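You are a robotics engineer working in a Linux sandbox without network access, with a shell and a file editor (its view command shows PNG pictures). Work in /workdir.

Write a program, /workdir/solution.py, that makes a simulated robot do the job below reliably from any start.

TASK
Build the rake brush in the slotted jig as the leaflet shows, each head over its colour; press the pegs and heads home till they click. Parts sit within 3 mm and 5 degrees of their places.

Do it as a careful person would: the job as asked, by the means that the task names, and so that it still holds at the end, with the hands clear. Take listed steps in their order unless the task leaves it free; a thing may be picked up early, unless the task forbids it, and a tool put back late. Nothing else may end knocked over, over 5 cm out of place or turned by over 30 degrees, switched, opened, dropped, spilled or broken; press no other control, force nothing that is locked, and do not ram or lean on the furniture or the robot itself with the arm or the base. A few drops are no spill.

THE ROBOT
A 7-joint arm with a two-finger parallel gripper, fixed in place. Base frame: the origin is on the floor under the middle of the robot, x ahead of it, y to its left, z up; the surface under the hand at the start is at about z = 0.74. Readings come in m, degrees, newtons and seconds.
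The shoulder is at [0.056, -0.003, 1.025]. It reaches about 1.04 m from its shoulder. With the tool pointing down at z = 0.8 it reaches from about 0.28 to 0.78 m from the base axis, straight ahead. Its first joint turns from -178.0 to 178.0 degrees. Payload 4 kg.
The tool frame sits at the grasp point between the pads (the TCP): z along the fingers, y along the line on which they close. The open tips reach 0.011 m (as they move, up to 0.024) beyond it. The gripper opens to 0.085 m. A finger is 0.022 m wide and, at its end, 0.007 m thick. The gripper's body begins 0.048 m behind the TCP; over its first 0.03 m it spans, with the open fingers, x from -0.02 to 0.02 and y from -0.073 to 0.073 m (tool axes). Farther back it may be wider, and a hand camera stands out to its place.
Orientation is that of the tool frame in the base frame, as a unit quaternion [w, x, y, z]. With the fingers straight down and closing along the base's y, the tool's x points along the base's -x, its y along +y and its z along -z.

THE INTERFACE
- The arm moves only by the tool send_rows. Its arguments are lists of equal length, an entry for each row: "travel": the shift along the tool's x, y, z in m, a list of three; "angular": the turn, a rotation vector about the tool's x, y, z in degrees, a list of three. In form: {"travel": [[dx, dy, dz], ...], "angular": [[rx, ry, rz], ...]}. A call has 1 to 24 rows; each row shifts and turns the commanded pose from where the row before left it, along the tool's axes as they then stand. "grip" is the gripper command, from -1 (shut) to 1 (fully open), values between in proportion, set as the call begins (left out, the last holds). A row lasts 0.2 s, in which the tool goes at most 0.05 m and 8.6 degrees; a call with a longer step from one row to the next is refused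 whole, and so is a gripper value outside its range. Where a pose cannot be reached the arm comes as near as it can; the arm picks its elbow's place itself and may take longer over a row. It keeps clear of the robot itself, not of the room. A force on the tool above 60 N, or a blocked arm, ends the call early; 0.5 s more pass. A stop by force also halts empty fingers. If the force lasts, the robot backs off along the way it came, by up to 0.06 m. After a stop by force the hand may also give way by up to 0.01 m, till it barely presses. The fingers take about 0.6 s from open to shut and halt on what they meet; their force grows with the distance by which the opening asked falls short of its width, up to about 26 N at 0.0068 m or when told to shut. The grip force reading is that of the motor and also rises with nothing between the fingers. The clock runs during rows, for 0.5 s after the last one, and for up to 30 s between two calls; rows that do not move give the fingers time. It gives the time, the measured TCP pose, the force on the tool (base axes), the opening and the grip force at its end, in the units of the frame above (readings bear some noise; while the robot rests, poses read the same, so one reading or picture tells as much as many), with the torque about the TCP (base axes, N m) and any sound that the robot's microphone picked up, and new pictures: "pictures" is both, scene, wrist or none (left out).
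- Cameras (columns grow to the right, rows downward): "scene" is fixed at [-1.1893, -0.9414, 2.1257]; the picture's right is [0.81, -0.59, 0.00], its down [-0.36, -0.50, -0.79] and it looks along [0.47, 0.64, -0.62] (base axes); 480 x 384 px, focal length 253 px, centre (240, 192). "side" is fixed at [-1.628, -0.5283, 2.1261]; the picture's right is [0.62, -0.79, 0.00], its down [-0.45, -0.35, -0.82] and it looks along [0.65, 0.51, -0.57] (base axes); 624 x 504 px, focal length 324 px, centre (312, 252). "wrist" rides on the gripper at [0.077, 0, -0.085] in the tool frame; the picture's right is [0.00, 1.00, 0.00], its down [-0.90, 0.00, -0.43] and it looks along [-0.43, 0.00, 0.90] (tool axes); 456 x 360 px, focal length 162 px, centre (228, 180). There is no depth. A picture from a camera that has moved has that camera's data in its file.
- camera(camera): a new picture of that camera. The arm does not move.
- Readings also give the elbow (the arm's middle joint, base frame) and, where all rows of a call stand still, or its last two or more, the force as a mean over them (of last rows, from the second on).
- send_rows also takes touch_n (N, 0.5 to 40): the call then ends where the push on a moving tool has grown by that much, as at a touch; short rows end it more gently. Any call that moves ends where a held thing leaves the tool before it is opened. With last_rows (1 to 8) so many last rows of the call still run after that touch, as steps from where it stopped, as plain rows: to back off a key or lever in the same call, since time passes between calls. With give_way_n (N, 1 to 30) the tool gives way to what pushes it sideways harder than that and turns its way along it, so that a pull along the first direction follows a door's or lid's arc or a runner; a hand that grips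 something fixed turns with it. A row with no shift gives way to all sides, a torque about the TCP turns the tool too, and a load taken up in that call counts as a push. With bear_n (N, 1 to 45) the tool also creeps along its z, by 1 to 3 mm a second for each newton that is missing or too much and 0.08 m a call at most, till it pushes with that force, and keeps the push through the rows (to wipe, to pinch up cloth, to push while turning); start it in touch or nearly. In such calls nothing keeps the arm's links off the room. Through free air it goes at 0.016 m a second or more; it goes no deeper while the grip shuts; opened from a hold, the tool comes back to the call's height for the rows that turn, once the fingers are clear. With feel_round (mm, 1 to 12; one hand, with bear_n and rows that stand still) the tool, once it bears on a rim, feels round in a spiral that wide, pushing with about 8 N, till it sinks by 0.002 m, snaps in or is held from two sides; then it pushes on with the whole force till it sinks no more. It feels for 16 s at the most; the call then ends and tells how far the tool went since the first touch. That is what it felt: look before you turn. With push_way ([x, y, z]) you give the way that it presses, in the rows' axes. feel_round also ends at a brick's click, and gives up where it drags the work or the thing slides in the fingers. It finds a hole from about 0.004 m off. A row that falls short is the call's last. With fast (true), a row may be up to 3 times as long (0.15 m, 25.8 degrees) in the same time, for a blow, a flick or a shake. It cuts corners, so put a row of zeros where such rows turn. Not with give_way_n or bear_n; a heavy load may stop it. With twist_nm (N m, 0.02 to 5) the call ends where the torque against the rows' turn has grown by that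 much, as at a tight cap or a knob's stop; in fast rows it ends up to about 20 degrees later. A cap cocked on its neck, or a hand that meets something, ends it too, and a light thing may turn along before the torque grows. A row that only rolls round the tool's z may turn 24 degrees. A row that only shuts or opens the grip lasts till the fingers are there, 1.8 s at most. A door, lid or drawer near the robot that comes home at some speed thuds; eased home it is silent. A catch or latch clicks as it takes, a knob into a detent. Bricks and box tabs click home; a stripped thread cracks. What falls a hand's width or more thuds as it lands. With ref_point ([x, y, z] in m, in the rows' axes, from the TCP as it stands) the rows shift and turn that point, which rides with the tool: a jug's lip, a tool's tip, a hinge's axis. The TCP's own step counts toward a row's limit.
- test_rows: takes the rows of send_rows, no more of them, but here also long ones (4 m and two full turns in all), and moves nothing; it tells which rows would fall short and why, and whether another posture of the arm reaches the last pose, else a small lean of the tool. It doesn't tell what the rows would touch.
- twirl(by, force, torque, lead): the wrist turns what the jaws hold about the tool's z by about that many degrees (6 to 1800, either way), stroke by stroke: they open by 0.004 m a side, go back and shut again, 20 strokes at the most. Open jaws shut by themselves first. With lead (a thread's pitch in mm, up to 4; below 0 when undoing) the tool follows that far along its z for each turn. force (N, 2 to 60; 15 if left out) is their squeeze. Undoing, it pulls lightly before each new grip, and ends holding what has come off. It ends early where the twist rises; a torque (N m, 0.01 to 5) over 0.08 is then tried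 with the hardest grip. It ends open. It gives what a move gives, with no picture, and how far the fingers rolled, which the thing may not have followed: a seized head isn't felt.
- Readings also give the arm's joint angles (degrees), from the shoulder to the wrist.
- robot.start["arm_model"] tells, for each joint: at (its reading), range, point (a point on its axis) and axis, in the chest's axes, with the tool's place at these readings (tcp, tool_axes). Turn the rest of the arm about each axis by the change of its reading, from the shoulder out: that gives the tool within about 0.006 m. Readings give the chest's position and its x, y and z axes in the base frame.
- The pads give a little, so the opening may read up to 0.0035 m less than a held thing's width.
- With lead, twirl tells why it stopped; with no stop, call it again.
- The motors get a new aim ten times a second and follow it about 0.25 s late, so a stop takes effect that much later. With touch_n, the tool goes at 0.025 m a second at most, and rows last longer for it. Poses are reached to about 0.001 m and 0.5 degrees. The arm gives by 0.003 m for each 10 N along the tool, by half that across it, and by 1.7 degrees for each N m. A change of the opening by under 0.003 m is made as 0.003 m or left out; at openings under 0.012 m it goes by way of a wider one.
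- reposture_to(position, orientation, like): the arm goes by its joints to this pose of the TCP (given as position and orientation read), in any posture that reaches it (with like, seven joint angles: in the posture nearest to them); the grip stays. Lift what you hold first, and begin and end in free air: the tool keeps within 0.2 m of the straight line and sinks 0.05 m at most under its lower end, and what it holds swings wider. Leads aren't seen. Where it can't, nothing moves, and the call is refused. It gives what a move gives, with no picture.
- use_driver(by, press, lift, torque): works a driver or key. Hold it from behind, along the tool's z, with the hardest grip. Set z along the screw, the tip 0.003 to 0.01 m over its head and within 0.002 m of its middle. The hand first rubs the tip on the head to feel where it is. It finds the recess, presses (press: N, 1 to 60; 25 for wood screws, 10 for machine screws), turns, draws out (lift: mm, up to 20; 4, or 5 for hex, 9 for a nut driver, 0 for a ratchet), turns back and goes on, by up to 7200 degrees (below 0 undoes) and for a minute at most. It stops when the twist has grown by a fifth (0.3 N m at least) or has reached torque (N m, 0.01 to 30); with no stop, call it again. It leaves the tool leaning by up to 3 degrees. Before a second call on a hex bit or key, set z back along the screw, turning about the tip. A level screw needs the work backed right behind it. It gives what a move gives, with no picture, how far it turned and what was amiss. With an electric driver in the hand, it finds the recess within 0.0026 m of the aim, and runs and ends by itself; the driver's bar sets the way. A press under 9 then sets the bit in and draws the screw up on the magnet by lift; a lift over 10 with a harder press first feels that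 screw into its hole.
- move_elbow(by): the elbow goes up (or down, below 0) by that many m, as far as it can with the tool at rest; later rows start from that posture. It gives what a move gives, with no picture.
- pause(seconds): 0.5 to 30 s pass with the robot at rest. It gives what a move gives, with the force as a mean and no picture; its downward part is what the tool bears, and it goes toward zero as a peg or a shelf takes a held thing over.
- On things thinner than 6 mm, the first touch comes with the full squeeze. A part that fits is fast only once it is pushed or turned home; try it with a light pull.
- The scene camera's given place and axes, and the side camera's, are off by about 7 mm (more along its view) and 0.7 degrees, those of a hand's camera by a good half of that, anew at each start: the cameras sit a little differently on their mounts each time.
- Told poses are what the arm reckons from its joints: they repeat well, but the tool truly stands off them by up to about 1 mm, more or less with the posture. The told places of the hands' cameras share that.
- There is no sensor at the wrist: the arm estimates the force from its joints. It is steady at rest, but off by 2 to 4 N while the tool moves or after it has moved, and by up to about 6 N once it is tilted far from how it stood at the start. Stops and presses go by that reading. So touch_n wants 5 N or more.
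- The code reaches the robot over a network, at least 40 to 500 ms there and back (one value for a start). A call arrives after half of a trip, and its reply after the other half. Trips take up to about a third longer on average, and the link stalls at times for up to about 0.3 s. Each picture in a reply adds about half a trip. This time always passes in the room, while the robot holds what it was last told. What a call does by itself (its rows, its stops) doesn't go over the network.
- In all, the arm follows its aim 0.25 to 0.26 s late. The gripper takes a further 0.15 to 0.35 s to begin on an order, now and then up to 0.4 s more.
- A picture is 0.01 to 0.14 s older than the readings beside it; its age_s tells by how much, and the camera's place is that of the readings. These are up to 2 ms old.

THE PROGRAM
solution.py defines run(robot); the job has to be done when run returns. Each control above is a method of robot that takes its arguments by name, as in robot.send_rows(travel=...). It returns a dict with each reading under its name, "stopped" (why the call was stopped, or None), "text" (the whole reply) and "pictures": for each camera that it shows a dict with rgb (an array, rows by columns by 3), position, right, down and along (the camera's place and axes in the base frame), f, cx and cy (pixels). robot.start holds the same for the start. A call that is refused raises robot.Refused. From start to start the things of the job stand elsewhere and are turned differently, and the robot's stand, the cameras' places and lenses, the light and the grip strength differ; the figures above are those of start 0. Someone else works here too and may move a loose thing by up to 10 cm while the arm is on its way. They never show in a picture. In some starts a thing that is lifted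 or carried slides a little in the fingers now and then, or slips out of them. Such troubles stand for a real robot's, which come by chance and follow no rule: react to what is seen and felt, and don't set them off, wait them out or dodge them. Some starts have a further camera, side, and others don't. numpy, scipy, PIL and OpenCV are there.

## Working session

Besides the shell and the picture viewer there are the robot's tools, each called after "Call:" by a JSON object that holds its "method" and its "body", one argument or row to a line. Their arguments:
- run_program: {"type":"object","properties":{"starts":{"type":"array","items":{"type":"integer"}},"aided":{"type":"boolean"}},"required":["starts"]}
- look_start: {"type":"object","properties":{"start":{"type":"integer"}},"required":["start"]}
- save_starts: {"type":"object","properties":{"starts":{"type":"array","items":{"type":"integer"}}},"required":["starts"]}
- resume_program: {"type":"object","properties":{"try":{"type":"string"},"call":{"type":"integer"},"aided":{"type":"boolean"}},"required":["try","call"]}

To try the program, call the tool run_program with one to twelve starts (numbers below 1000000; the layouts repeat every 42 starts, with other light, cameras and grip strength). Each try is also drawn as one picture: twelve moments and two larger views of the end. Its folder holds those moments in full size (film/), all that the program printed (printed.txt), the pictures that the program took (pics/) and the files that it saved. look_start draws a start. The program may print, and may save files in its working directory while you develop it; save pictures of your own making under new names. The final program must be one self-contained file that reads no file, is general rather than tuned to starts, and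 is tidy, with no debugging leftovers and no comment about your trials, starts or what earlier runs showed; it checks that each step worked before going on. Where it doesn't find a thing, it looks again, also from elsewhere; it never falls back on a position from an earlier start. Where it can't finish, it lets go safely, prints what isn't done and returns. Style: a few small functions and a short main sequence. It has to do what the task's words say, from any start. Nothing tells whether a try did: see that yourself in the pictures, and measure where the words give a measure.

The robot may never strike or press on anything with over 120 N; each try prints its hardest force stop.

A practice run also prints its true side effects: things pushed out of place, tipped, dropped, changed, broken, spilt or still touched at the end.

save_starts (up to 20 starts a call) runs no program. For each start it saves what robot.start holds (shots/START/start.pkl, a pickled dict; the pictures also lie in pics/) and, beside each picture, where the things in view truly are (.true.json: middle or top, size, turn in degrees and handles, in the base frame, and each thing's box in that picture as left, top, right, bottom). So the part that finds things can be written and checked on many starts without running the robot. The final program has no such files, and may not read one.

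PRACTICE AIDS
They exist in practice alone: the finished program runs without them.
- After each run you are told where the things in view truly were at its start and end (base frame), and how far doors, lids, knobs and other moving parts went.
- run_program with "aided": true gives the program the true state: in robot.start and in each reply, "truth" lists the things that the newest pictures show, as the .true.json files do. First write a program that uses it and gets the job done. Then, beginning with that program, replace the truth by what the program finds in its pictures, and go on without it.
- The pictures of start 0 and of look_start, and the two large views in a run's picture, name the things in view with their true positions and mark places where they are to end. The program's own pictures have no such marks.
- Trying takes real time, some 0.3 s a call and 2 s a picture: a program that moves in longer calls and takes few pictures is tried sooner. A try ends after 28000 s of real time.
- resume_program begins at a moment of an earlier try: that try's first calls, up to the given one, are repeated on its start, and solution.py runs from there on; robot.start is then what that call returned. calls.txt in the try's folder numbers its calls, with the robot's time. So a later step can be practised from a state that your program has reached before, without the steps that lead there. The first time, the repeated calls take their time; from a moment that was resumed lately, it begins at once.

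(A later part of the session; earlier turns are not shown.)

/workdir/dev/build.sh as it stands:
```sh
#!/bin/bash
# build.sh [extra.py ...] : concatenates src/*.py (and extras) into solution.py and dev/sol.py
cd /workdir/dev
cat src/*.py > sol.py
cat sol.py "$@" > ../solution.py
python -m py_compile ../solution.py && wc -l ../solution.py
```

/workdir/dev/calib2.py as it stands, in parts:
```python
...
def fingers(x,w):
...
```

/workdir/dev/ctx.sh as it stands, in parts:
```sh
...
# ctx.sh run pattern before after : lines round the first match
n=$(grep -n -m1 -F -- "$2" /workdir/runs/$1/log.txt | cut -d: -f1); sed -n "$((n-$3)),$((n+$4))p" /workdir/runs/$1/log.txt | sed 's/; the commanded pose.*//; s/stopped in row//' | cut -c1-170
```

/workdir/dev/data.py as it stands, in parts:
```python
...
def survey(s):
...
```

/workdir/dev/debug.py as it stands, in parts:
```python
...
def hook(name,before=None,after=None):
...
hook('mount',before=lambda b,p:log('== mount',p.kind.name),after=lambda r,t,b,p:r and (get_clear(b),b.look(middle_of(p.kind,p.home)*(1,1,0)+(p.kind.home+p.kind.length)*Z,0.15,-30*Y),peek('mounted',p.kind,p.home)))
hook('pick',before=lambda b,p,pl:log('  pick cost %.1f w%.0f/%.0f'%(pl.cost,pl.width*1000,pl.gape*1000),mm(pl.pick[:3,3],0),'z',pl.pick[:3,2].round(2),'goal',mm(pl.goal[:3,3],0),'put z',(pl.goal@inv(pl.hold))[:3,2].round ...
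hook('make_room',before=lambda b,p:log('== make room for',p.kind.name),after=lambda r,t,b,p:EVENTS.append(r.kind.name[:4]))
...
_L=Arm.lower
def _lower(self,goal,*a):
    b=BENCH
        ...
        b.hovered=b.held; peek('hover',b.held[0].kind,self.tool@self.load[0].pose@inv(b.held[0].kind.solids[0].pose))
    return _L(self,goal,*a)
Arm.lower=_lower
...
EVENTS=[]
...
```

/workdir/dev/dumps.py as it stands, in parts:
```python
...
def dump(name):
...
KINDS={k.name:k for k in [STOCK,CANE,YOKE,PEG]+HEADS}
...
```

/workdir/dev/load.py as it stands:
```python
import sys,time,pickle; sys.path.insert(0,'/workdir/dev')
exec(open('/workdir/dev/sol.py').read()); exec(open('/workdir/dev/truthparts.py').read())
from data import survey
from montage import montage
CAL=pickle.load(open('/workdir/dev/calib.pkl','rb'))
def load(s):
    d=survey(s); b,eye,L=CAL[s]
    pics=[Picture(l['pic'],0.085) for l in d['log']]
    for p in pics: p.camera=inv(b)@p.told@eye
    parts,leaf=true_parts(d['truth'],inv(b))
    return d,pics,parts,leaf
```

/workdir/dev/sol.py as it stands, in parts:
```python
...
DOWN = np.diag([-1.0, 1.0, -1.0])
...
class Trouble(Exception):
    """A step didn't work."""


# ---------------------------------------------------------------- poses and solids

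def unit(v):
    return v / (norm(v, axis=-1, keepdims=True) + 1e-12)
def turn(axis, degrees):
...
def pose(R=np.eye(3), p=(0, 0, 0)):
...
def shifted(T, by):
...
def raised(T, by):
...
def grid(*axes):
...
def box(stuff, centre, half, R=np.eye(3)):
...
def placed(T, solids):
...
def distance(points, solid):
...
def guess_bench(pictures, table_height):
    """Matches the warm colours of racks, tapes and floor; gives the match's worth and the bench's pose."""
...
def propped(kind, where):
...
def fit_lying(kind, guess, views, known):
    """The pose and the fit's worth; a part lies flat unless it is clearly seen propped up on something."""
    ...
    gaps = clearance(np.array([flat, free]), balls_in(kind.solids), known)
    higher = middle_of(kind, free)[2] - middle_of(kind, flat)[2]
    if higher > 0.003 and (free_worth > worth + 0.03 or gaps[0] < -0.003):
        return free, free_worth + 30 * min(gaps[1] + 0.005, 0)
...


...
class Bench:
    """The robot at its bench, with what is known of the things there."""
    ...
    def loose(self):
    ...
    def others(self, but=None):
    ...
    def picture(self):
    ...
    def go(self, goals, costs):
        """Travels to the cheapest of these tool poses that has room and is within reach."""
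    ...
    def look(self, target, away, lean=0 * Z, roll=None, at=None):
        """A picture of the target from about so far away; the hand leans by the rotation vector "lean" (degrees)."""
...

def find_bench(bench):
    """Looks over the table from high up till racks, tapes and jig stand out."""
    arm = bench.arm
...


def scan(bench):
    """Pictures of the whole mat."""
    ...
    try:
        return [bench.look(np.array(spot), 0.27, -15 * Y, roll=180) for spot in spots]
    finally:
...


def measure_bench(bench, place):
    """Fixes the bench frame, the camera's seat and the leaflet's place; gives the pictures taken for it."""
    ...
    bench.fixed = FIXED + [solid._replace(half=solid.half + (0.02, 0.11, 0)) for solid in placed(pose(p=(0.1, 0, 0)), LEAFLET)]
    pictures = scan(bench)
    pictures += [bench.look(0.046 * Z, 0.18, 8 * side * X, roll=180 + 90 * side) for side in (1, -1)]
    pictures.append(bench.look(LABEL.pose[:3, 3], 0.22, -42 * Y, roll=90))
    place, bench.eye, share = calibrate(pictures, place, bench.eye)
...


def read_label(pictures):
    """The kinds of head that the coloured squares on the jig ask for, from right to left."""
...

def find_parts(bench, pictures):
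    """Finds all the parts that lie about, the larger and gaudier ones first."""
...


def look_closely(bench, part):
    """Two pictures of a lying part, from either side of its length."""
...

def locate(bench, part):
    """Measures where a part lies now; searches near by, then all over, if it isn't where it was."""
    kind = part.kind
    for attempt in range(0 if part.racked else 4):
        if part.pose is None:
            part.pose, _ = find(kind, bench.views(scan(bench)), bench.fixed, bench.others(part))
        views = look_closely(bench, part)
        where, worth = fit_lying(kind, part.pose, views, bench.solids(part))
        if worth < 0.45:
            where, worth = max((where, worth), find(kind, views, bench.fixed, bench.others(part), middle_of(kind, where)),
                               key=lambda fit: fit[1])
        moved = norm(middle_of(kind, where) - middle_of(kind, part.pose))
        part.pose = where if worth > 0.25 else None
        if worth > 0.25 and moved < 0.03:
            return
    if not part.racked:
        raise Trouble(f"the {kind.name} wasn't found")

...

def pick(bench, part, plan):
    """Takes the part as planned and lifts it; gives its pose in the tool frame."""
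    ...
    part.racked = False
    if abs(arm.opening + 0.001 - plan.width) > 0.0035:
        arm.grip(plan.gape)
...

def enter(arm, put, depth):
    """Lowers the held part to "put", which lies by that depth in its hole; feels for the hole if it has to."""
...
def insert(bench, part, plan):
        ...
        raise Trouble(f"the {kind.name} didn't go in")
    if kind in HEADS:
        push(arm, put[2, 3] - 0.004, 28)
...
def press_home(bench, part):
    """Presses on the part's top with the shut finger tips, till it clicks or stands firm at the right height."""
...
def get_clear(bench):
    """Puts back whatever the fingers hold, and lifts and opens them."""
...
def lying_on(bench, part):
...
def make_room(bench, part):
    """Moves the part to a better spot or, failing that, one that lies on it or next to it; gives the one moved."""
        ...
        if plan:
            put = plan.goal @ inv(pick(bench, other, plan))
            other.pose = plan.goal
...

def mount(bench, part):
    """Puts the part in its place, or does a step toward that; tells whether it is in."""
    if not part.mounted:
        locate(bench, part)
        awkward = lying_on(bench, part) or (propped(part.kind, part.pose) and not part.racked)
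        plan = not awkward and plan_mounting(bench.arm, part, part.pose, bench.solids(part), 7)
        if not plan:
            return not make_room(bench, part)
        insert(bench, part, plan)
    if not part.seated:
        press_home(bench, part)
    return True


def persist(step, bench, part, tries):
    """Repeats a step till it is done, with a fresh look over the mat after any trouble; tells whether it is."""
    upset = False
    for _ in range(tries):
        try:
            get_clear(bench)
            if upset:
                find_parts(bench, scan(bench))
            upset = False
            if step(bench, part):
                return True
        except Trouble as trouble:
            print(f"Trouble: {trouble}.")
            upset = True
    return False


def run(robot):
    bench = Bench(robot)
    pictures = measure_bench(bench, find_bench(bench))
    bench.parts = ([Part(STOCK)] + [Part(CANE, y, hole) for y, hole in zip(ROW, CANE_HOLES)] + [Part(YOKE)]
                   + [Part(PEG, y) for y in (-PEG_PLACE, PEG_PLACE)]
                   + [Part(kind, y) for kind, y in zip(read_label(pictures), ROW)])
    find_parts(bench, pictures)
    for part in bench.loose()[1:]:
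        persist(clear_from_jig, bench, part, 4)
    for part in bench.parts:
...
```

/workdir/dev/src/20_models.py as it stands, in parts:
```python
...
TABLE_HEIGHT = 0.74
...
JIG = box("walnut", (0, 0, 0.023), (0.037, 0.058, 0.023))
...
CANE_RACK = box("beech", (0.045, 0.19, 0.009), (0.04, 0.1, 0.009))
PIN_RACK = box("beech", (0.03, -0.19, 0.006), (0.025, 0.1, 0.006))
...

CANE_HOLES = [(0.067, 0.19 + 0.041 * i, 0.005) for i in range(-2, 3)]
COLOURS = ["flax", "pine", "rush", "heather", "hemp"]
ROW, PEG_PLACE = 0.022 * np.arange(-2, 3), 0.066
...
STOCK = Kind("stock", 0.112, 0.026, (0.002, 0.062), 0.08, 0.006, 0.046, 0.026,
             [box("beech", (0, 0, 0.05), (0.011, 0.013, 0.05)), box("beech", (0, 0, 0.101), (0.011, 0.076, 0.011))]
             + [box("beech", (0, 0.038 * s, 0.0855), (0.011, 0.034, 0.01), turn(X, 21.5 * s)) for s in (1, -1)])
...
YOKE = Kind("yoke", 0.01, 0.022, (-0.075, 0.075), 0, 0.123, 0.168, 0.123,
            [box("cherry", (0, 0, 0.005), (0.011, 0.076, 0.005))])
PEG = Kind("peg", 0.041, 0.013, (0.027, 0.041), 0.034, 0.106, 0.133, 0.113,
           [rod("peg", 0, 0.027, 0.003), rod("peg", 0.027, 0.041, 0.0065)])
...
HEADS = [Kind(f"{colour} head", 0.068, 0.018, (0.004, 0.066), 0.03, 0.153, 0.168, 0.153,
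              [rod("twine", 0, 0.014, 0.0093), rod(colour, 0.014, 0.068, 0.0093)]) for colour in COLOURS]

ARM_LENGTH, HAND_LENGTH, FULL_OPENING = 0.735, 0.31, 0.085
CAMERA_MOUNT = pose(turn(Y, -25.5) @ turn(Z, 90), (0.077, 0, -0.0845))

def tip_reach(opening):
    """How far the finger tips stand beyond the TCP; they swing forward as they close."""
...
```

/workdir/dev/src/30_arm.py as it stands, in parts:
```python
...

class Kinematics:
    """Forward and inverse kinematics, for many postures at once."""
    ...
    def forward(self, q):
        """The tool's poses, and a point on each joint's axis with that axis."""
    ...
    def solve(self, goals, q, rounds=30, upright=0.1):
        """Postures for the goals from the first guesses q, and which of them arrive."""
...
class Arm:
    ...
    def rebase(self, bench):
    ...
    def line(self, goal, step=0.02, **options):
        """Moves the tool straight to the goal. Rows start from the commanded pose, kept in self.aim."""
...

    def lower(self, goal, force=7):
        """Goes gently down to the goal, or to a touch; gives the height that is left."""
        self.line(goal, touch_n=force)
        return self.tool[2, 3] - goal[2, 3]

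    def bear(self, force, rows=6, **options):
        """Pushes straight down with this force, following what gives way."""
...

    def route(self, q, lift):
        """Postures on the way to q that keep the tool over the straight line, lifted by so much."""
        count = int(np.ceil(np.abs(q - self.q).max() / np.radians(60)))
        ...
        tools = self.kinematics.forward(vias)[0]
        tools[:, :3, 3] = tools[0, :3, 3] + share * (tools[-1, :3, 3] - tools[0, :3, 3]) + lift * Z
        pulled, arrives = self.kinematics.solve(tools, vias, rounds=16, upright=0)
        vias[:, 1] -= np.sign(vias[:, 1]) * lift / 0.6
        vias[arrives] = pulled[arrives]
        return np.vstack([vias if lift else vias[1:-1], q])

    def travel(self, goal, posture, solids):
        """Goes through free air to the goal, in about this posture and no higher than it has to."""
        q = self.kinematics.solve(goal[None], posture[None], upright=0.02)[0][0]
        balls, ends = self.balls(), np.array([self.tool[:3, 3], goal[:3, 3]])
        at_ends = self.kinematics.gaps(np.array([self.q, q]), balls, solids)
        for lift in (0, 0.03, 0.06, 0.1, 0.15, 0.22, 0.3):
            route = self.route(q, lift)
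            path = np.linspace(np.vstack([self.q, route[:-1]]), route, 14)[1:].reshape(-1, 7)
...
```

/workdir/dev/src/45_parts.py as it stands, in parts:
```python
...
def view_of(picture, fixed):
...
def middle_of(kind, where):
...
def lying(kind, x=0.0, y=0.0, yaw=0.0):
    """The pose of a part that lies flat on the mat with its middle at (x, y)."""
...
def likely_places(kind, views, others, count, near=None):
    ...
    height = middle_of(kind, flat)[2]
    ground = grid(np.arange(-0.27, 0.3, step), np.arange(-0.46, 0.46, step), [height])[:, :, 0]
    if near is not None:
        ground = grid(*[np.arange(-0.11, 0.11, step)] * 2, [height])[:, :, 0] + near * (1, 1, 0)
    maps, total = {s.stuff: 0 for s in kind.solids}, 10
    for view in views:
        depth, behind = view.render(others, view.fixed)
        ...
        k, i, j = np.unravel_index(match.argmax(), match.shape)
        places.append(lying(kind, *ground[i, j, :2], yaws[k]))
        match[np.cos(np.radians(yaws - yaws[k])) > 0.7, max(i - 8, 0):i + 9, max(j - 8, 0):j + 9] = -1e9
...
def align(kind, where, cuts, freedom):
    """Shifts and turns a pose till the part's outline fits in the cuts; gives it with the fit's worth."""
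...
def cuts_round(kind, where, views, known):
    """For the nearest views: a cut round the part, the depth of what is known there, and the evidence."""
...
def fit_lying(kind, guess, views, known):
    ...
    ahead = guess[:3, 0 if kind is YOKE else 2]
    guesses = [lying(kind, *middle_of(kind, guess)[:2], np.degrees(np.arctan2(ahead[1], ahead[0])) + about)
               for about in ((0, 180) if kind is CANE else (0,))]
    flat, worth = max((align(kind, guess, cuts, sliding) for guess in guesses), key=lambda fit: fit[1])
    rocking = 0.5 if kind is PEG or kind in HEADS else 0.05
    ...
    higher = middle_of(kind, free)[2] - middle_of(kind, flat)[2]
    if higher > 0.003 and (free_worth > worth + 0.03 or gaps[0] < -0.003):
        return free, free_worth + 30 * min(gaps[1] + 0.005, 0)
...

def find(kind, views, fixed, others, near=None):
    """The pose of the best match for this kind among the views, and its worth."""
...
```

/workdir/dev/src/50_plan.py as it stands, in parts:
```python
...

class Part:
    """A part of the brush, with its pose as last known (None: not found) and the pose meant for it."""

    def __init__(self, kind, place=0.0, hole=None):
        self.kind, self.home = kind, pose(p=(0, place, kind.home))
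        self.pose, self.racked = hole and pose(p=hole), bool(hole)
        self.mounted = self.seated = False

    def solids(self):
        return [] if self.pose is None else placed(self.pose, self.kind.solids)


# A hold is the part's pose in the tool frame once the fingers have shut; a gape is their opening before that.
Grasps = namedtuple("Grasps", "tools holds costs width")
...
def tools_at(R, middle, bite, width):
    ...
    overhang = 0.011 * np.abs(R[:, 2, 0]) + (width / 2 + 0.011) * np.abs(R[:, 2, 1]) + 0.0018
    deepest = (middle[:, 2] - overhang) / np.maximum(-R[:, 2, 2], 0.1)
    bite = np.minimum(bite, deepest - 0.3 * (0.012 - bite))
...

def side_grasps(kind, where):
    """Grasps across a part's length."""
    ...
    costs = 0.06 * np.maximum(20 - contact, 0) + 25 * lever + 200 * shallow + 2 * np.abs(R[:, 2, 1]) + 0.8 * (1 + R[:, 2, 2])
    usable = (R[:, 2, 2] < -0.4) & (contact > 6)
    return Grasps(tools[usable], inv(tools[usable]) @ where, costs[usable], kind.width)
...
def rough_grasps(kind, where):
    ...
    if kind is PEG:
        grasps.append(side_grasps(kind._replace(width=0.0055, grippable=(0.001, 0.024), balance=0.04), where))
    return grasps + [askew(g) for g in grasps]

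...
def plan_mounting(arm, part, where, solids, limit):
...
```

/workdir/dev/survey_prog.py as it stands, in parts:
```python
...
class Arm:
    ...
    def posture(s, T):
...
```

```bash
cd /workdir/runs; ls 021_start7 | head -20; for f in 01[7-9]*/log.txt 02*/log.txt; do awk -v f=$f '/^== /{k=$0} /feel_round/{print f,k,"FEEL"} /left the tool|thud/{print f,k,substr($0,1,150)}' $f; done | cut -c1-220
```

```text
calls.txt
dump.pkl
film
film.png
log.txt
pics
printed.txt
solution.py
019_start1/log.txt == mount peg FEEL
019_start2/log.txt == mount stock    #114 t252 repo  [-112.9, 209.9, 90.9] w0.0 [-1.3, -0.2, 0.1] the held thing left the tool; the commanded pose is now the measured one {'heard': 'th
019_start2/log.txt == mount stock !! mount the arm was stopped: the held thing left the tool; the commanded pose is now the measured one
020_start0/log.txt == mount flax head FEEL
020_start0/log.txt == mount flax head    #687 t1230 send {'grip': -0.37} [-8.9, 66.1, 172.0] w26.9 [-5.8, 0.7, -1.2]  {'heard': 'thud, thud'}
020_start2/log.txt == mount heather head FEEL
020_start2/log.txt == mount heather head    #448 t758 repo  [5.5, -33.8, 403.6] w17.6 [2.0, -0.0, 0.4]  {'heard': 'thud, thud, thud'}
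020_start2/log.txt == mount heather head    #533 t939 send {'grip': -0.37} [-0.0, -41.6, 181.9] w26.3 [1.3, 1.1, 1.0]  {'heard': 'thud'}
020_start3/log.txt == mount peg FEEL
020_start3/log.txt == mount peg    #392 t796 send  [-0.8, 65.8, 209.7] w0.0 [0.3, -0.1, -1.1]  {'heard': 'thud'}
020_start4/log.txt == mount pine head    #490 t872 repo  [-108.9, -78.1, 218.2] w0.0 [-1.6, 2.3, -0.5] the held thing left the tool; the commanded pose is now the measured one {'heard': 't
020_start4/log.txt == mount pine head !! mount the arm was stopped: the held thing left the tool; the commanded pose is now the measured one
020_start4/log.txt == mount pine head FEEL
020_start4/log.txt == mount pine head    #583 t1043 send {'grip': 1.0} [-0.9, 24.7, 311.0] w85.2 [-2.1, 1.5, -1.3]  {'heard': 'thud'}
020_start5/log.txt == mount peg FEEL
020_start9/log.txt == mount stock FEEL
021_start0/log.txt == mount heather head FEEL
021_start10/log.txt == mount peg FEEL
021_start11/log.txt == mount rush head    #648 t1421 repo  [-109.6, -77.2, 234.8] w0.0 [0.7, 1.4, 1.4] the held thing left the tool; the commanded pose is now the measured one {'heard': 'th
021_start11/log.txt == mount rush head !! mount the arm was stopped: the held thing left the tool; the commanded pose is now the measured one
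021_start11/log.txt == make room for pine head    #766 t1715 send  [94.4, -192.6, 125.0] w0.0 [3.5, 1.8, 2.8] stopped in row 4: the held thing left the tool; the commanded pose is now the measured 
021_start11/log.txt == mount flax head    #843 t1903 repo  [-16.5, -116.4, 259.6] w0.0 [4.6, 0.5, 3.8] the held thing left the tool; the commanded pose is now the measured one {'heard': 'th
021_start11/log.txt == mount flax head !! mount the arm was stopped: the held thing left the tool; the commanded pose is now the measured one
021_start4/log.txt == mount stock FEEL
021_start7/log.txt == mount peg FEEL
021_start7/log.txt == mount peg    #388 t628 send  [0.6, 66.8, 172.0] w0.0 [0.5, 1.7, -1.0]  {'heard': 'thud'}
021_start7/log.txt == mount heather head FEEL
021_start7/log.txt == mount rush head    #653 t1156 repo  [-111.0, -84.8, 86.4] w0.0 [-2.0, 1.0, 1.0] the held thing left the tool; the commanded pose is now the measured one 
021_start7/log.txt == mount rush head !! mount the arm was stopped: the held thing left the tool; the commanded pose is now the measured one
```

```bash
cd /workdir/runs; for r in 021_start0 021_start10 021_start4 021_start7 020_start9 020_start5 019_start1; do echo "-- $r"; grep -B5 -A2 feel_round $r/log.txt | sed 's/; the commanded pose.*//; s/stopped in row//' | cut -c1-200; done
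```

```text
-- 021_start0
   #614 t1167 send  [-0.5, -3.4, 203.0] w17.9 [-3.3, 1.8, 1.0]  
   #615 t1168 send  [-0.4, -3.4, 203.3] w17.6 [-3.3, 1.8, 0.9]  
   hover heather head true-est [0.2, 0.8, 2.3] tilt 2/0
   #616 t1170 send {'touch_n': 7} [0.2, -3.4, 187.8] w17.6 [-1.7, -0.6, -0.6]  2: TOUCH
   #617 t1171 send {'bear_n': 10} [0.7, -4.6, 186.8] w17.6 [-4.0, 0.0, 10.4]  
   #618 t1183 send {'bear_n': 10, 'feel_round': 5} [3.7, -8.2, 179.0] w17.6 [-3.0, 3.3, 3.3]  2: it sank and bears again, or is held from two sides
   #619 t1184 send  [4.1, -8.0, 179.8] w17.6 [-3.7, 1.8, 0.6]  
   #620 t1185 send {'touch_n': 7} [4.1, -8.4, 179.2] w17.6 [-5.2, 1.2, 1.9]  1: TOUCH
-- 021_start10
   #406 t695 send  [-10.8, 84.9, 191.2] w12.8 [-1.4, -1.2, 3.1]  
   #407 t696 send  [-10.8, 84.9, 191.4] w12.8 [-1.4, -1.3, 3.1]  
   hover peg true-est [0.3, 1.4, -0.4] tilt 2/0
   #408 t698 send {'touch_n': 7} [-10.1, 85.0, 174.7] w12.8 [0.4, -2.6, 5.3]  2: TOUCH
   #409 t700 send {'bear_n': 10} [-10.4, 85.3, 174.1] w12.8 [0.2, -1.8, 9.8]  
   #410 t707 send {'bear_n': 10, 'feel_round': 5} [-11.2, 81.5, 163.2] w12.8 [-0.5, -2.9, 6.8]  2: it sank and bears again, or is held from two sides
   #411 t708 send  [-10.5, 81.5, 163.0] w12.8 [-1.0, -3.3, 5.5]  
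   #412 t709 send {'touch_n': 7} [-9.9, 82.0, 161.6] w12.8 [0.3, -1.9, 4.4]  1: TOUCH
-- 021_start4
   #70 t168 send  [-18.6, -0.2, 119.1] w26.0 [0.8, 2.1, 0.7]  
   #71 t169 send  [-18.7, -0.3, 119.2] w26.0 [0.6, 2.2, 0.3]  
   hover stock true-est [0.0, 0.0, -1.3] tilt 4/0
   #72 t171 send {'touch_n': 7} [-18.3, -0.0, 104.2] w26.0 [0.6, 2.1, 1.3]  2: TOUCH
   #73 t173 send {'bear_n': 10} [-18.6, -0.1, 104.0] w26.0 [0.0, 2.6, 8.1]  
   #74 t182 send {'bear_n': 10, 'feel_round': 5} [-19.7, 0.7, 64.6] w26.0 [0.7, 1.6, 2.4]  2: it sank and bears again, or is held from two sides
   #75 t183 send  [-20.9, 0.9, 63.3] w26.0 [-3.1, 1.5, 1.1]  
   #76 t184 send  [-20.9, 0.9, 63.3] w26.0 [-3.0, 1.7, 0.8]  
-- 021_start7
   #363 t582 send  [0.2, 88.4, 191.4] w12.9 [-2.5, 1.4, 3.1]  
   #364 t583 send  [0.2, 88.4, 191.5] w12.9 [-2.5, 1.5, 3.1]  
   hover peg true-est [0.8, 3.4, 0.3] tilt 1/0
   #365 t585 send {'touch_n': 7} [0.4, 88.2, 175.2] w12.9 [-1.8, -0.5, 5.1]  2: TOUCH
   #366 t586 send {'bear_n': 10} [0.2, 88.6, 174.3] w12.9 [-2.6, -0.6, 10.1]  
   #367 t603 send {'bear_n': 10, 'feel_round': 5} [2.6, 83.9, 170.1] w12.9 [-2.1, 0.5, 8.9]  {'the tool went since the first touch': [0.0022, -0.0049, -0.0044]}
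   #368 t604 send  [2.9, 83.8, 170.0] w12.9 [-2.6, 0.8, 8.9]  
   #369 t605 send {'touch_n': 7} [2.3, 83.2, 167.6] w12.9 [-2.7, 1.7, 5.1]  1: TOUCH
--
   #536 t912 send  [-0.1, -4.6, 222.5] w17.5 [-4.4, 1.1, 1.1]  
   #537 t913 send  [-0.2, -4.5, 222.5] w17.5 [-4.4, 1.1, 1.2]  
   hover heather head true-est [0.9, -3.7, -2.2] tilt 19/0
   #538 t915 send {'touch_n': 7} [1.0, -4.9, 211.2] w17.5 [-2.4, 0.7, 2.4]  2: TOUCH
   #539 t916 send {'bear_n': 10} [0.8, -4.7, 210.7] w17.5 [-0.9, 1.2, 9.8]  
   #540 t933 send {'bear_n': 10, 'feel_round': 5} [-3.5, -1.9, 210.9] w17.5 [-1.8, 2.1, 5.7]  {'the tool went since the first touch': [-0.0044, 0.0027, 0.0003]}
   #541 t934 send  [-2.4, -1.7, 210.7] w17.5 [-2.2, 2.9, 6.3]  
!! mount the heather head didn't go in
-- 020_start9
   #99 t207 send  [-17.7, 0.4, 107.9] w26.0 [0.1, 0.5, 1.6]  
   #100 t208 send  [-17.7, 0.5, 108.1] w26.0 [0.5, 0.5, 2.2]  
   hover stock true-est [0.2, 0.7, -0.4] tilt 0/0
   #101 t209 send {'touch_n': 7} [-17.9, -0.9, 100.9] w26.0 [-0.4, -0.5, 2.4]  2: TOUCH
   #102 t211 send {'bear_n': 10} [-17.4, 0.5, 102.4] w26.0 [-1.2, -1.4, 9.2]  
   #103 t215 send {'bear_n': 10, 'feel_round': 5} [-18.1, -1.6, 67.6] w26.0 [-2.1, 1.1, 4.9]  2: it sank and bears again, or is held from two sides
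   #104 t216 send  [-18.4, -1.8, 67.5] w26.0 [-2.0, 2.0, 3.4]  
   #105 t217 send {'touch_n': 7} [-18.5, -1.8, 80.3] w26.0 [0.3, 1.8, 0.6]  
-- 020_start5
   #375 t629 send  [-0.2, 44.7, 184.2] w12.8 [-0.0, 0.7, -0.4]  
   #376 t630 send  [-0.2, 44.8, 184.7] w12.8 [0.1, 0.4, -0.3]  
   hover peg true-est [-0.1, 0.9, -0.1] tilt 1/0
   #377 t631 send {'touch_n': 7} [0.7, 45.3, 179.2] w12.8 [0.0, -0.5, 1.3]  2: TOUCH
   #378 t633 send {'bear_n': 10} [0.7, 45.9, 178.1] w12.8 [-0.0, 0.9, 9.7]  
   #379 t645 send {'bear_n': 10, 'feel_round': 5} [-0.6, 56.7, 171.2] w12.8 [-0.9, -0.2, 1.3]  2: it sank and bears again, or is held from two sides
   #380 t646 send  [0.4, 56.6, 171.4] w12.8 [-1.4, 0.2, 0.8]  
   #381 t647 send {'touch_n': 7} [0.7, 57.4, 169.9] w12.8 [0.2, -0.8, -1.1]  1: TOUCH
-- 019_start1
   #322 t601 repo  [-10.4, 83.5, 254.6] w12.8 [-0.1, 0.7, -2.1]  
   #323 t602 repo  [-10.1, 83.4, 194.9] w12.8 [1.6, 1.1, -1.3]  
   #324 t603 send  [-9.6, 83.3, 184.9] w12.8 [1.0, 1.2, -1.2]  
   #325 t605 send {'touch_n': 7} [-9.0, 84.8, 177.8] w12.8 [1.3, 2.2, 1.0]  2: TOUCH
   #326 t607 send {'bear_n': 10} [-9.2, 85.0, 176.7] w12.8 [0.9, 2.8, 9.6]  
   #327 t624 send {'bear_n': 10, 'feel_round': 5} [-9.5, 89.7, 175.6] w12.8 [-0.3, 1.0, 6.3]  {'the tool went since the first touch': [-0.0003, 0.0047, -0.0011]}
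   #328 t625 send  [-8.1, 90.9, 175.4] w12.8 [0.4, 0.8, 6.4]  
   #329 t626 send {'touch_n': 7} [-8.5, 91.4, 175.7] w12.8 [1.2, 0.9, 0.8]  1: TOUCH
```

```bash
cd /workdir/runs; grep -h "TOUCH" 021_start7/log.txt | head -3; sed -n 365,367p 021_start7/calls.txt | cut -c1-600; ls /workdir/dev
```

```text
   #195 t322 send {'touch_n': 7} [0.5, 22.0, 170.6] w12.2 [-1.0, -0.8, 0.5] stopped in row 2: TOUCH; the commanded pose now lies on the row's line, as far along as th 
   #293 t468 send {'touch_n': 7} [-9.4, -84.8, 176.4] w12.9 [-0.4, -0.7, 0.9] stopped in row 2: TOUCH; the commanded pose now lies on the row's line, as far along as th 
   #296 t472 send {'touch_n': 7} [-9.2, -84.2, 159.6] w12.9 [-0.4, 1.8, 3.8] stopped in row 1: TOUCH; the commanded pose now lies on the row's line, as far along as th 
365 584.7 s send_rows
366 586.5 s send_rows
367 603.2 s send_rows
build.sh
cache
calib.pkl
calib1.py
calib2.py
ctx.sh
data.py
debug.py
dettest.py
dumps.py
edge0.py
exp1.py
exp2.py
exp3.py
exp4.py
geo1.py
geo2.npy
geo2.py
geo3.npy
geo3.py
geo4.py
geo5.py
kin.py
lab.py
leaf.py
lib0.py
load.py
montage.py
plantest.py
plot.py
prep.py
sol.py
src
stats.pkl
stats.py
survey_prog.py
t1.py
t10.py
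t11.py
t12.py
t13.py
t14.py
t15.py
t16.py
t17.py
t18.py
t19.py
t2.py
t20.py
t21.py
t3.py
t4.py
t5.py
t6.py
t7.py
t8.py
t9.py
truth.py
truthparts.py
```

```bash
cd /workdir/dev; cp -r src /workdir/src_021; python - <<'EOF'
import re
def sub(f,a,b):
    s=open('src/'+f).read(); assert s.count(a)==1,(f,a,s.count(a)); open('src/'+f,'w').write(s.replace(a,b))

# --- detours
sub('30_arm.py','''    def route(self, q, lift):
        """Postures on the way to q that keep the tool over the straight line, lifted by so much."""''','''    def route(self, q, detour):
        """Postures on the way to q that keep the tool on the straight line, shifted by the detour."""''')
sub('30_arm.py','''tools[0, :3, 3]) + lift * Z''','''tools[0, :3, 3]) + detour''')
sub('30_arm.py','''np.sign(vias[:, 1]) * lift / 0.6''','''np.sign(vias[:, 1]) * detour[2] / 0.6''')
sub('30_arm.py','''vias if lift else vias[1:-1]''','''vias if detour.any() else vias[1:-1]''')
sub('30_arm.py','''        for lift in (0, 0.03, 0.06, 0.1, 0.15, 0.22, 0.3):
            route = self.route(q, lift)''','''        for detour in DETOURS:
            route = self.route(q, detour)''')
sub('30_arm.py','''        q = self.kinematics.solve(goal[None], posture[None], upright=0.02)[0][0]
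''','''        (q,), (arrives,) = self.kinematics.solve(goal[None], posture[None], upright=0.02)
        if not arrives and norm(self.kinematics.forward(q[None])[0][0] - goal) > 0.01:
            raise Trouble("a pose is out of reach")
''')
sub('30_arm.py','''class Kinematics:''','''DETOURS = sorted(grid((0, -0.05, -0.11, -0.18, 0.05), (0, -0.07, 0.07), (0, 0.03, 0.06, 0.1, 0.14, 0.18, 0.23, 0.3))
                 .reshape(-1, 3), key=lambda detour: np.abs(detour) @ (1.5, 2.5, 1))


class Kinematics:''')

# --- floors
sub('20_models.py','''ARM_LENGTH, HAND''','''ARM_LENGTH, HAND''')
sub('20_models.py','''def tip_reach(opening):''','''def floor_under(points):
    """The height of the mat, the jig or a rack at these places."""
    return sum(2 * s.half[2] * (distance(points * (1, 1, 0) + 0.001 * Z, s) < 0) for s in (JIG, CANE_RACK, PIN_RACK))


def tip_reach(opening):''')
sub('45_parts.py','''    ground = grid(np.arange(-0.27, 0.3, step), np.arange(-0.46, 0.46, step), [height])[:, :, 0]
    if near is not None:
        ground = grid(*[np.arange(-0.11, 0.11, step)] * 2, [height])[:, :, 0] + near * (1, 1, 0)
''','''    ground = grid(np.arange(-0.27, 0.3, step), np.arange(-0.46, 0.46, step), [height])[:, :, 0]
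    if near is not None:
        ground = grid(*[np.arange(-0.11, 0.11, step)] * 2, [height])[:, :, 0] + near * (1, 1, 0)
    ground[..., 2] += floor_under(ground)
''')
sub('45_parts.py','''    guesses = [lying(kind, *middle_of(kind, guess)[:2], np.degrees(np.arctan2(ahead[1], ahead[0])) + about)
               for about in ((0, 180) if kind is CANE else (0,))]
''','''    middle, yaw = middle_of(kind, guess), np.degrees(np.arctan2(ahead[1], ahead[0]))
    guesses = [raised(lying(kind, *middle[:2], yaw + about), floor)
               for about in ((0, 180) if kind is CANE else (0,)) for floor in {0, floor_under(middle)}]
''')
sub('45_parts.py','''    if higher > 0.003 and (free_worth''','''    if abs(higher) > 0.003 and middle_of(kind, free)[2] > middle_of(kind, lying(kind))[2] and (free_worth''')
sub('45_parts.py','''        places.append(lying(kind, *ground[i, j, :2], yaws[k]))''','''        places.append(raised(lying(kind, *ground[i, j, :2], yaws[k]), ground[i, j, 2] - height))''')
sub('45_parts.py','''def find(kind, views''','''def fit_standing(kind, where, views, known):
    """How well a part that stands in a known place fits the views."""
    return align(kind, where, cuts_round(kind, where, views, known), (1e-3, 1e-3, 1e-6, 1e-5, 1e-5, 1e-5))[1]


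def find(kind, views''')
sub('50_plan.py','''(middle[:, 2] - overhang)''','''(middle[:, 2] - floor_under(middle) - overhang)''')
EOF
cat > t22.py <<'EOF'
exec(open('/workdir/dev/dumps.py').read())
for s in (0,2,3,4,7,9,10,11):
    D=dump(f'021_start{s}'); fixed=D[-1]['fixed']
    views=[view_of(e['pic'],fixed) for e in D[2:10]]
    canes=[pose(p=h) for h in CANE_HOLES]
    print(s,[round(fit_standing(CANE,c,views,fixed+[x for o in canes if o is not c for x in placed(o,CANE.solids)]),2) for c in canes],
      [round(fit_standing(CANE,shifted(c,-0.04*X),views,fixed+[x for o in canes for x in placed(o,CANE.solids)]),2) for c in canes])
EOF
./build.sh debug.py; python t22.py
```

```text
1364 ../solution.py
0 [np.float32(0.32), np.float32(0.21), np.float32(0.37), np.float32(0.36), np.float32(0.46)] [np.float32(-0.87), np.float32(-0.88), np.float32(-0.88), np.float32(-0.84), np.float32(-0.87)]
2 [np.float32(0.2), np.float32(0.17), np.float32(0.26), np.float32(0.3), np.float32(0.39)] [np.float32(-0.87), np.float32(-0.87), np.float32(-0.9), np.float32(-0.83), np.float32(-0.85)]
3 [np.float32(0.22), np.float32(0.1), np.float32(0.25), np.float32(0.34), np.float32(0.41)] [np.float32(-0.85), np.float32(-0.86), np.float32(-0.89), np.float32(-0.81), np.float32(-0.84)]
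4 [np.float32(0.17), np.float32(0.11), np.float32(0.22), np.float32(0.33), np.float32(0.36)] [np.float32(-0.88), np.float32(-0.87), np.float32(-0.9), np.float32(-0.84), np.float32(-0.85)]
7 [np.float32(0.22), np.float32(0.11), np.float32(0.22), np.float32(0.3), np.float32(0.36)] [np.float32(-0.88), np.float32(-0.88), np.float32(-0.9), np.float32(-0.86), np.float32(-0.88)]
9 [np.float32(0.24), np.float32(0.14), np.float32(0.16), np.float32(0.31), np.float32(0.41)] [np.float32(-0.86), np.float32(-0.84), np.float32(-0.89), np.float32(-0.81), np.float32(-0.84)]
10 [np.float32(0.22), np.float32(0.14), np.float32(0.19), np.float32(0.32), np.float32(0.4)] [np.float32(-0.86), np.float32(-0.85), np.float32(-0.89), np.float32(-0.81), np.float32(-0.82)]
11 [np.float32(0.28), np.float32(0.19), np.float32(0.18), np.float32(0.33), np.float32(0.4)] [np.float32(-0.7), np.float32(-0.85), np.float32(-0.89), np.float32(-0.83), np.float32(-0.85)]
```

```bash
cd /workdir/dev; cat > t22.py <<'EOF'
exec(open('/workdir/dev/dumps.py').read())
for s in (7,11):
    D=dump(f'021_start{s}'); fixed=D[-1]['fixed']
    log=open(f'/workdir/runs/021_start{s}/log.txt').read().split('\n')
    for i,l in enumerate(log):
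        if l.startswith('!! mount the arm was'):
            n=int([x for x in log[:i] if x.startswith('   #')][-1].split()[0][1:]); E=[e for e in D if e['n']>n][:8]
            views=[view_of(e['pic'],fixed) for e in E]; oth=[x for k,w,m in E[0]['parts'] if m for x in placed(w,KINDS[k].solids)]
            print(s,n,[round(float(fit_standing(CANE,pose(p=h),views,fixed+oth)),2) for h in CANE_HOLES])
EOF
python t22.py
```

```text
7 653 [-0.65, -0.6, -0.67, -0.62, -0.59]
11 648 [-0.58, -0.53, -0.57, -0.59, -0.56]
11 843 [-0.44, -0.56, -0.59, -0.64, -0.58]
```

```bash
cd /workdir/dev; python - <<'EOF'
def sub(f,a,b):
    s=open('src/'+f).read(); assert s.count(a)==1,(f,a,s.count(a)); open('src/'+f,'w').write(s.replace(a,b))
def between(f,a,b,new):
    s=open('src/'+f).read(); i=s.index(a); j=s.index(b,i) if b else len(s); open('src/'+f,'w').write(s[:i]+new+s[j:])

sub('45_parts.py','''    higher = middle_of(kind, free)[2] - middle_of(kind, flat)[2]
    if abs(higher) > 0.003 and middle_of(kind, free)[2] > middle_of(kind, lying(kind))[2] and (free_worth''','''    askew = propped(kind, free) and abs(middle_of(kind, free)[2] - middle_of(kind, flat)[2]) > 0.003
    if askew and (free_worth''')
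sub('45_parts.py','askew = propped','leaning = propped'); sub('45_parts.py','if askew and','if leaning and')

between('50_plan.py','class Part:','# A hold is','''class Part:
    """A part of the brush, with its pose as last known (None: not found) and the pose meant for it."""

    def __init__(self, kind, place=0.0, rack=None):
        self.kind, self.home = kind, pose(p=(0, place, kind.home))
        self.pose = self.rack = rack
        self.racked, self.mounted, self.seated = rack is not None, False, False

    def solids(self):
        return [] if self.pose is None else placed(self.pose, self.kind.solids)


''')
sub('20_models.py','CANE_HOLES = [(0.067, 0.19 + 0.041 * i, 0.005) for i in range(-2, 3)]','CANE_HOLES = [pose(p=(0.067, 0.19 + 0.041 * i, 0.005)) for i in range(-2, 3)]')
sub('50_plan.py','def side_grasps(kind, where):','def side_grasps(kind, where, least_bite=-1):')
sub('50_plan.py','& (contact > 6)','& (contact > 6) & (bite > least_bite)')
sub('50_plan.py','''        grasps.append(side_grasps(kind._replace(width=0.0055, grippable=(0.001, 0.024), balance=0.04), where))
''','''        shank = side_grasps(kind._replace(width=0.0055, grippable=(0.001, 0.024)), where, least_bite=0.002)
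        grasps.append(shank._replace(costs=shank.costs + 1.5))
''')

between('55_look.py','def find_bench(bench):','def scan(bench):','''def spot_bench(bench, overviews, heading):
    """Adds a look over the table from high up; gives the bench's rough pose if racks, tapes and jig stand out."""
    bench.arm.rebase(np.eye(4))
    bench.fixed = [box("other", (0.8, 0, TABLE_HEIGHT), (0.6, 1.5, 0.15))]
    bench.go(pose(turn(Z, heading)) @ pose(turn(Y, -20) @ turn(Z, [180]) @ DOWN, (0.6, 0, TABLE_HEIGHT + 0.38)), 0)
    overviews.append(bench.picture())
    worth, place = guess_bench(overviews, TABLE_HEIGHT)
    if worth < 0.5:
        raise Trouble("the jig isn't in sight")
    return place


''')
sub('55_look.py','def scan(bench):','def scan(bench, away=0.27):')
sub('55_look.py','np.array(spot), 0.27,','np.array(spot), away,')
sub('55_look.py','def measure_bench(bench, place):','def measure_bench(bench, place, zoom):')
sub('55_look.py','''    pictures = scan(bench)
    pictures += [bench.look(0.046 * Z, 0.18, 8''','''    pictures = scan(bench, 0.27 / zoom)
    pictures += [bench.look(0.046 * Z, 0.18 / zoom, 8''')
sub('55_look.py','LABEL.pose[:3, 3], 0.22, -42','LABEL.pose[:3, 3], 0.22 / zoom, -42')
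between('55_look.py','def find_parts(bench','def look_closely','''def survey(bench):
    """Finds the bench and reads its label, from ever new viewpoints if need be; gives pictures and heads."""
    overviews = [bench.picture()]
    for heading, zoom in ((0, 1), (45, 1.1), (-45, 0.9), (85, 1.05), (-85, 0.95), (20, 1), (-20, 1.15)):
        try:
            pictures = measure_bench(bench, spot_bench(bench, overviews, heading), zoom)
            return pictures, read_label(pictures)
        except Trouble as trouble:
            print(f"Looking again: {trouble}.")
    raise Trouble("the jig wasn't found")


def find_parts(bench, pictures):
    """Finds all the parts that lie about, the larger and gaudier ones first."""
    views = bench.views(pictures)
    for part in bench.loose():
        part.racked = part.rack is not None and fit_standing(part.kind, part.rack, views, bench.solids(part)) > -0.15
        part.pose = part.rack if part.racked else None
    for part in sorted(bench.loose(), key=lambda part: (part.kind is PEG, part.kind not in HEADS)):
        where, worth = find(part.kind, views, bench.fixed, bench.others(part))
        part.pose = where if worth > 0.1 else None


''')
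between('55_look.py','def locate(bench',None,'''def locate(bench, part):
    """Measures where a part lies now; searches near by, then all over, if it isn't where it was."""
    kind = part.kind
    for away in (0.27, 0.22, 0.3, 0.25):
        if part.pose is None:
            part.pose, _ = find(kind, bench.views(scan(bench, away)), bench.fixed, bench.others(part))
        views = look_closely(bench, part)
        where, worth = fit_lying(kind, part.pose, views, bench.solids(part))
        if worth < 0.45:
            near_by = find(kind, views, bench.fixed, bench.others(part), middle_of(kind, where))
            where, worth = max((where, worth), near_by, key=lambda fit: fit[1])
        moved = norm(middle_of(kind, where) - middle_of(kind, part.pose))
        part.pose = where if worth > 0.25 else None
        if worth > 0.25 and moved < 0.03:
            return
    raise Lost(f"the {kind.name} wasn't found")
''')
sub('10_base.py','''    """A step didn't work."""
''','''    """A step didn't work."""


class Lost(Trouble):
    """A part is nowhere to be seen."""
''')

sub('30_arm.py','''    def lower(self, goal, force=7):''','''    def lower(self, goal, force=7, step=0.02):''')
sub('30_arm.py','''self.line(goal, touch_n=force)''','''self.line(goal, step, touch_n=force)''')
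between('30_arm.py','    def bear(self','    def route','')

sub('60_steps.py','def pick(bench, part, plan):','def pick(bench, part, plan, slack=0.0035):')
sub('60_steps.py','plan.width) > 0.0035:','plan.width) > slack:')
sub('60_steps.py','inv(pick(bench, other, plan))','inv(pick(bench, other, plan, slack=0.006))')
between('60_steps.py','def enter(arm','    if kind in HEADS:','''def pecks(tool):
    """Level shifts round a hole, the likelier first: a part's place is less sure along the pads than between them."""
    i, j = grid(range(-4, 5), range(-2, 3)).reshape(-1, 2).T
    along, between, closing = 0.0022 * (i + j % 2 / 2), 0.0019 * j, unit(tool[:3, 1] * (1, 1, 0))
    shifts = np.outer(along, np.cross(Z, closing)) + np.outer(between, closing)
    return shifts[np.argsort(np.hypot(along, 1.4 * between))[:21]]


def enter(arm, put, depth):
    """Lowers the held part to "put", which lies by that depth in its hole; tells whether it went in.

    Where it meets the rim, it is lifted and tried a little aside, since dragging would turn it in the fingers.
    """
    height = depth + 0.015
    for shift in pecks(put):
        arm.line(shifted(put, shift + height * Z))
        left = arm.lower(shifted(put, shift - 0.002 * Z), step=0.003) - 0.002
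        if abs(left - depth) > 0.005:
            break
        height = left + 0.005
        arm.line(raised(arm.tool, 0.005))
    return left < depth - 0.005


def insert(bench, part, plan):
    """Brings the part over its place and lowers it in, as far as it goes while it is held."""
    arm, kind, clicks = bench.arm, part.kind, bench.arm.clicks
    put, depth = plan.goal @ inv(pick(bench, part, plan)), kind.entry - kind.release
    arm.travel(raised(put, depth + 0.02), plan.put_posture, bench.solids(part))
    if not enter(arm, put, depth):
        raise Trouble(f"the {kind.name} didn't go in")
''')
between('60_steps.py','def mount(bench',None,'''def mount(bench, part):
    """Puts the part in its place, or does a step toward that; tells whether it is in."""
    if not part.mounted and not part.racked:
        try:
            locate(bench, part)
        except Lost:  # It may have fallen into its place; pressing there will tell.
            part.pose, part.mounted = part.home, True
    if not part.mounted:
        awkward = not part.racked and (lying_on(bench, part) or propped(part.kind, part.pose))
        plan = not awkward and plan_mounting(bench.arm, part, part.pose, bench.solids(part), 7)
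        if not plan:
            return not make_room(bench, part)
        insert(bench, part, plan)
    if not part.seated:
        press_home(bench, part)
    return True


def persist(step, bench, part, tries):
    """Repeats a step till it is done, with a fresh look over the mat after any trouble; tells whether it is."""
    upset = False
    for _ in range(tries):
        try:
            get_clear(bench)
            if upset:
                find_parts(bench, scan(bench))
            upset = False
            if step(bench, part):
                return True
        except (Trouble, bench.arm.robot.Refused) as trouble:
            print(f"Trying again: {trouble}.")
            upset = True
    return False


def withdraw(bench, _):
    bench.go(pose(turn(Z, range(0, 360, 30)) @ DOWN, (-0.15, 0, 0.32)), 0)
    return True


def run(robot):
    bench = Bench(robot)
    try:
        pictures, heads = survey(bench)
    except Trouble as trouble:
        print(f"Nothing is built: {trouble}.")
        return
    bench.parts = ([Part(STOCK)] + [Part(CANE, y, hole) for y, hole in zip(ROW, CANE_HOLES)] + [Part(YOKE)]
                   + [Part(PEG, y) for y in (-PEG_PLACE, PEG_PLACE)] + [Part(kind, y) for kind, y in zip(heads, ROW)])
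    find_parts(bench, pictures)
    for part in bench.loose()[1:]:
        persist(clear_from_jig, bench, part, 5)
    for part in bench.parts:
        if not persist(mount, bench, part, 12):
            break
    persist(withdraw, bench, None, 2)
    undone = [part.kind.name for part in bench.parts if not part.seated]
    print(f"Not in place: {', '.join(undone)}." if undone else "The brush is built.")
''')
EOF
sed -i 's/^def _lower(self,goal,\*a):/def _lower(self,goal,*a,**k):/; s/return _L(self,goal,\*a)/return _L(self,goal,*a,**k)/; s/^hook(.pick.,before=lambda b,p,pl:/hook("pick",before=lambda b,p,pl,**k:/; s/after=lambda r,t,b,p,pl:peek/after=lambda r,t,b,p,pl,**k:peek/' debug.py
cat >> debug.py <<'EOF'
hook('enter',before=lambda *a:ENT.append(BENCH.arm.robot.n),after=lambda r,t,*a:(log('  enter',r,'pecks',(BENCH.arm.robot.n-ENT[-1]+1)//3),(BENCH.arm.robot.n-ENT[-1]>4) and EVENTS.append('[%s pecks %d]'%(BENCH.held[0].kind.name[:4],(BENCH.arm.robot.n-ENT[-1]+1)//3))))
ENT=[]
EOF
./build.sh debug.py; cat > /workdir/dev/dettest_quick.txt <<'EOF'
EOF
rm dettest_quick.txt; python t21.py | head -3; python - <<'EOF'
exec(open('/workdir/dev/sol.py').read())
print(len(DETOURS),np.array(DETOURS[:24])*1000); print((pecks(pose(DOWN))*1000).round(1).tolist()); print(floor_under(np.array([0.,0,0])),floor_under(np.array([[0.05,0.2,0.3],[0.03,-0.2,0],[-.1,0,0]])))
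EOF
```

```text
1394 ../solution.py
yoke [-42.33  75.6   -1.36  29.41 -16.77  40.53  29.59] [   9.06   67.7    39.16   62.64  -23.29   95.69 -153.35] [-0.12  0.12  0.06] [ 0.14 -0.35  0.03]
[ True]
ends [17.01 19.27]
120 [[   0.    0.    0.]
 [   0.    0.   30.]
 [   0.    0.   60.]
 [ -50.    0.    0.]
 [  50.    0.    0.]
 [   0.    0.  100.]
 [ -50.    0.   30.]
 [  50.    0.   30.]
 [ -50.    0.   60.]
 [  50.    0.   60.]
 [   0.    0.  140.]
 [-110.    0.    0.]
 [   0.  -70.    0.]
 [   0.   70.    0.]
 [ -50.    0.  100.]
 [  50.    0.  100.]
 [   0.    0.  180.]
 [-110.    0.   30.]
 [   0.  -70.   30.]
 [   0.   70.   30.]
 [ -50.    0.  140.]
 [  50.    0.  140.]
 [-110.    0.   60.]
 [   0.    0.  230.]]
[[0.0, 0.0, 0.0], [2.2, 0.0, 0.0], [-2.2, 0.0, 0.0], [1.1, 1.9, 0.0], [-1.1, -1.9, 0.0], [1.1, -1.9, -0.0], [-1.1, 1.9, 0.0], [3.3, 1.9, 0.0], [-3.3, -1.9, 0.0], [3.3, -1.9, -0.0], [-3.3, 1.9, 0.0], [4.4, 0.0, 0.0], [-4.4, 0.0, 0.0], [-0.0, -3.8, 0.0], [0.0, 3.8, 0.0], [2.2, 3.8, 0.0], [-2.2, -3.8, 0.0], [-2.2, 3.8, 0.0], [2.2, -3.8, -0.0], [5.5, 1.9, 0.0], [-5.5, -1.9, 0.0]]
0.046 [0.018 0.012 0.   ]Traceback (most recent call last):
  File "/workdir/dev/t21.py", line 16, in <module>
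    route = arm.route(q, lift); path = np.linspace(np.vstack([arm.q, route[:-1]]), route, 14)[1:].transpose(1,0,2).reshape(-1, 7); T=arm.kinematics.forward(path)[0]
  File "<string>", line 350, in route
TypeError: 'int' object is not subscriptable
```

```bash
cd /workdir/dev; python - <<'EOF'
s=open('src/30_arm.py').read()
i=s.index('DETOURS = '); j=s.index('class Kinematics')
s=s[:i]+'''DETOURS = [np.array([x, y, z]) for x, y in ((0, 0), (-0.06, 0), (-0.13, 0), (0.05, 0), (0, -0.08), (0, 0.08))
           for z in (0, 0.03, 0.06, 0.1, 0.14, 0.18, 0.23, 0.3)]


'''+s[j:]
open('src/30_arm.py','w').write(s)
EOF
./build.sh debug.py
```

```text
1394 ../solution.py
```

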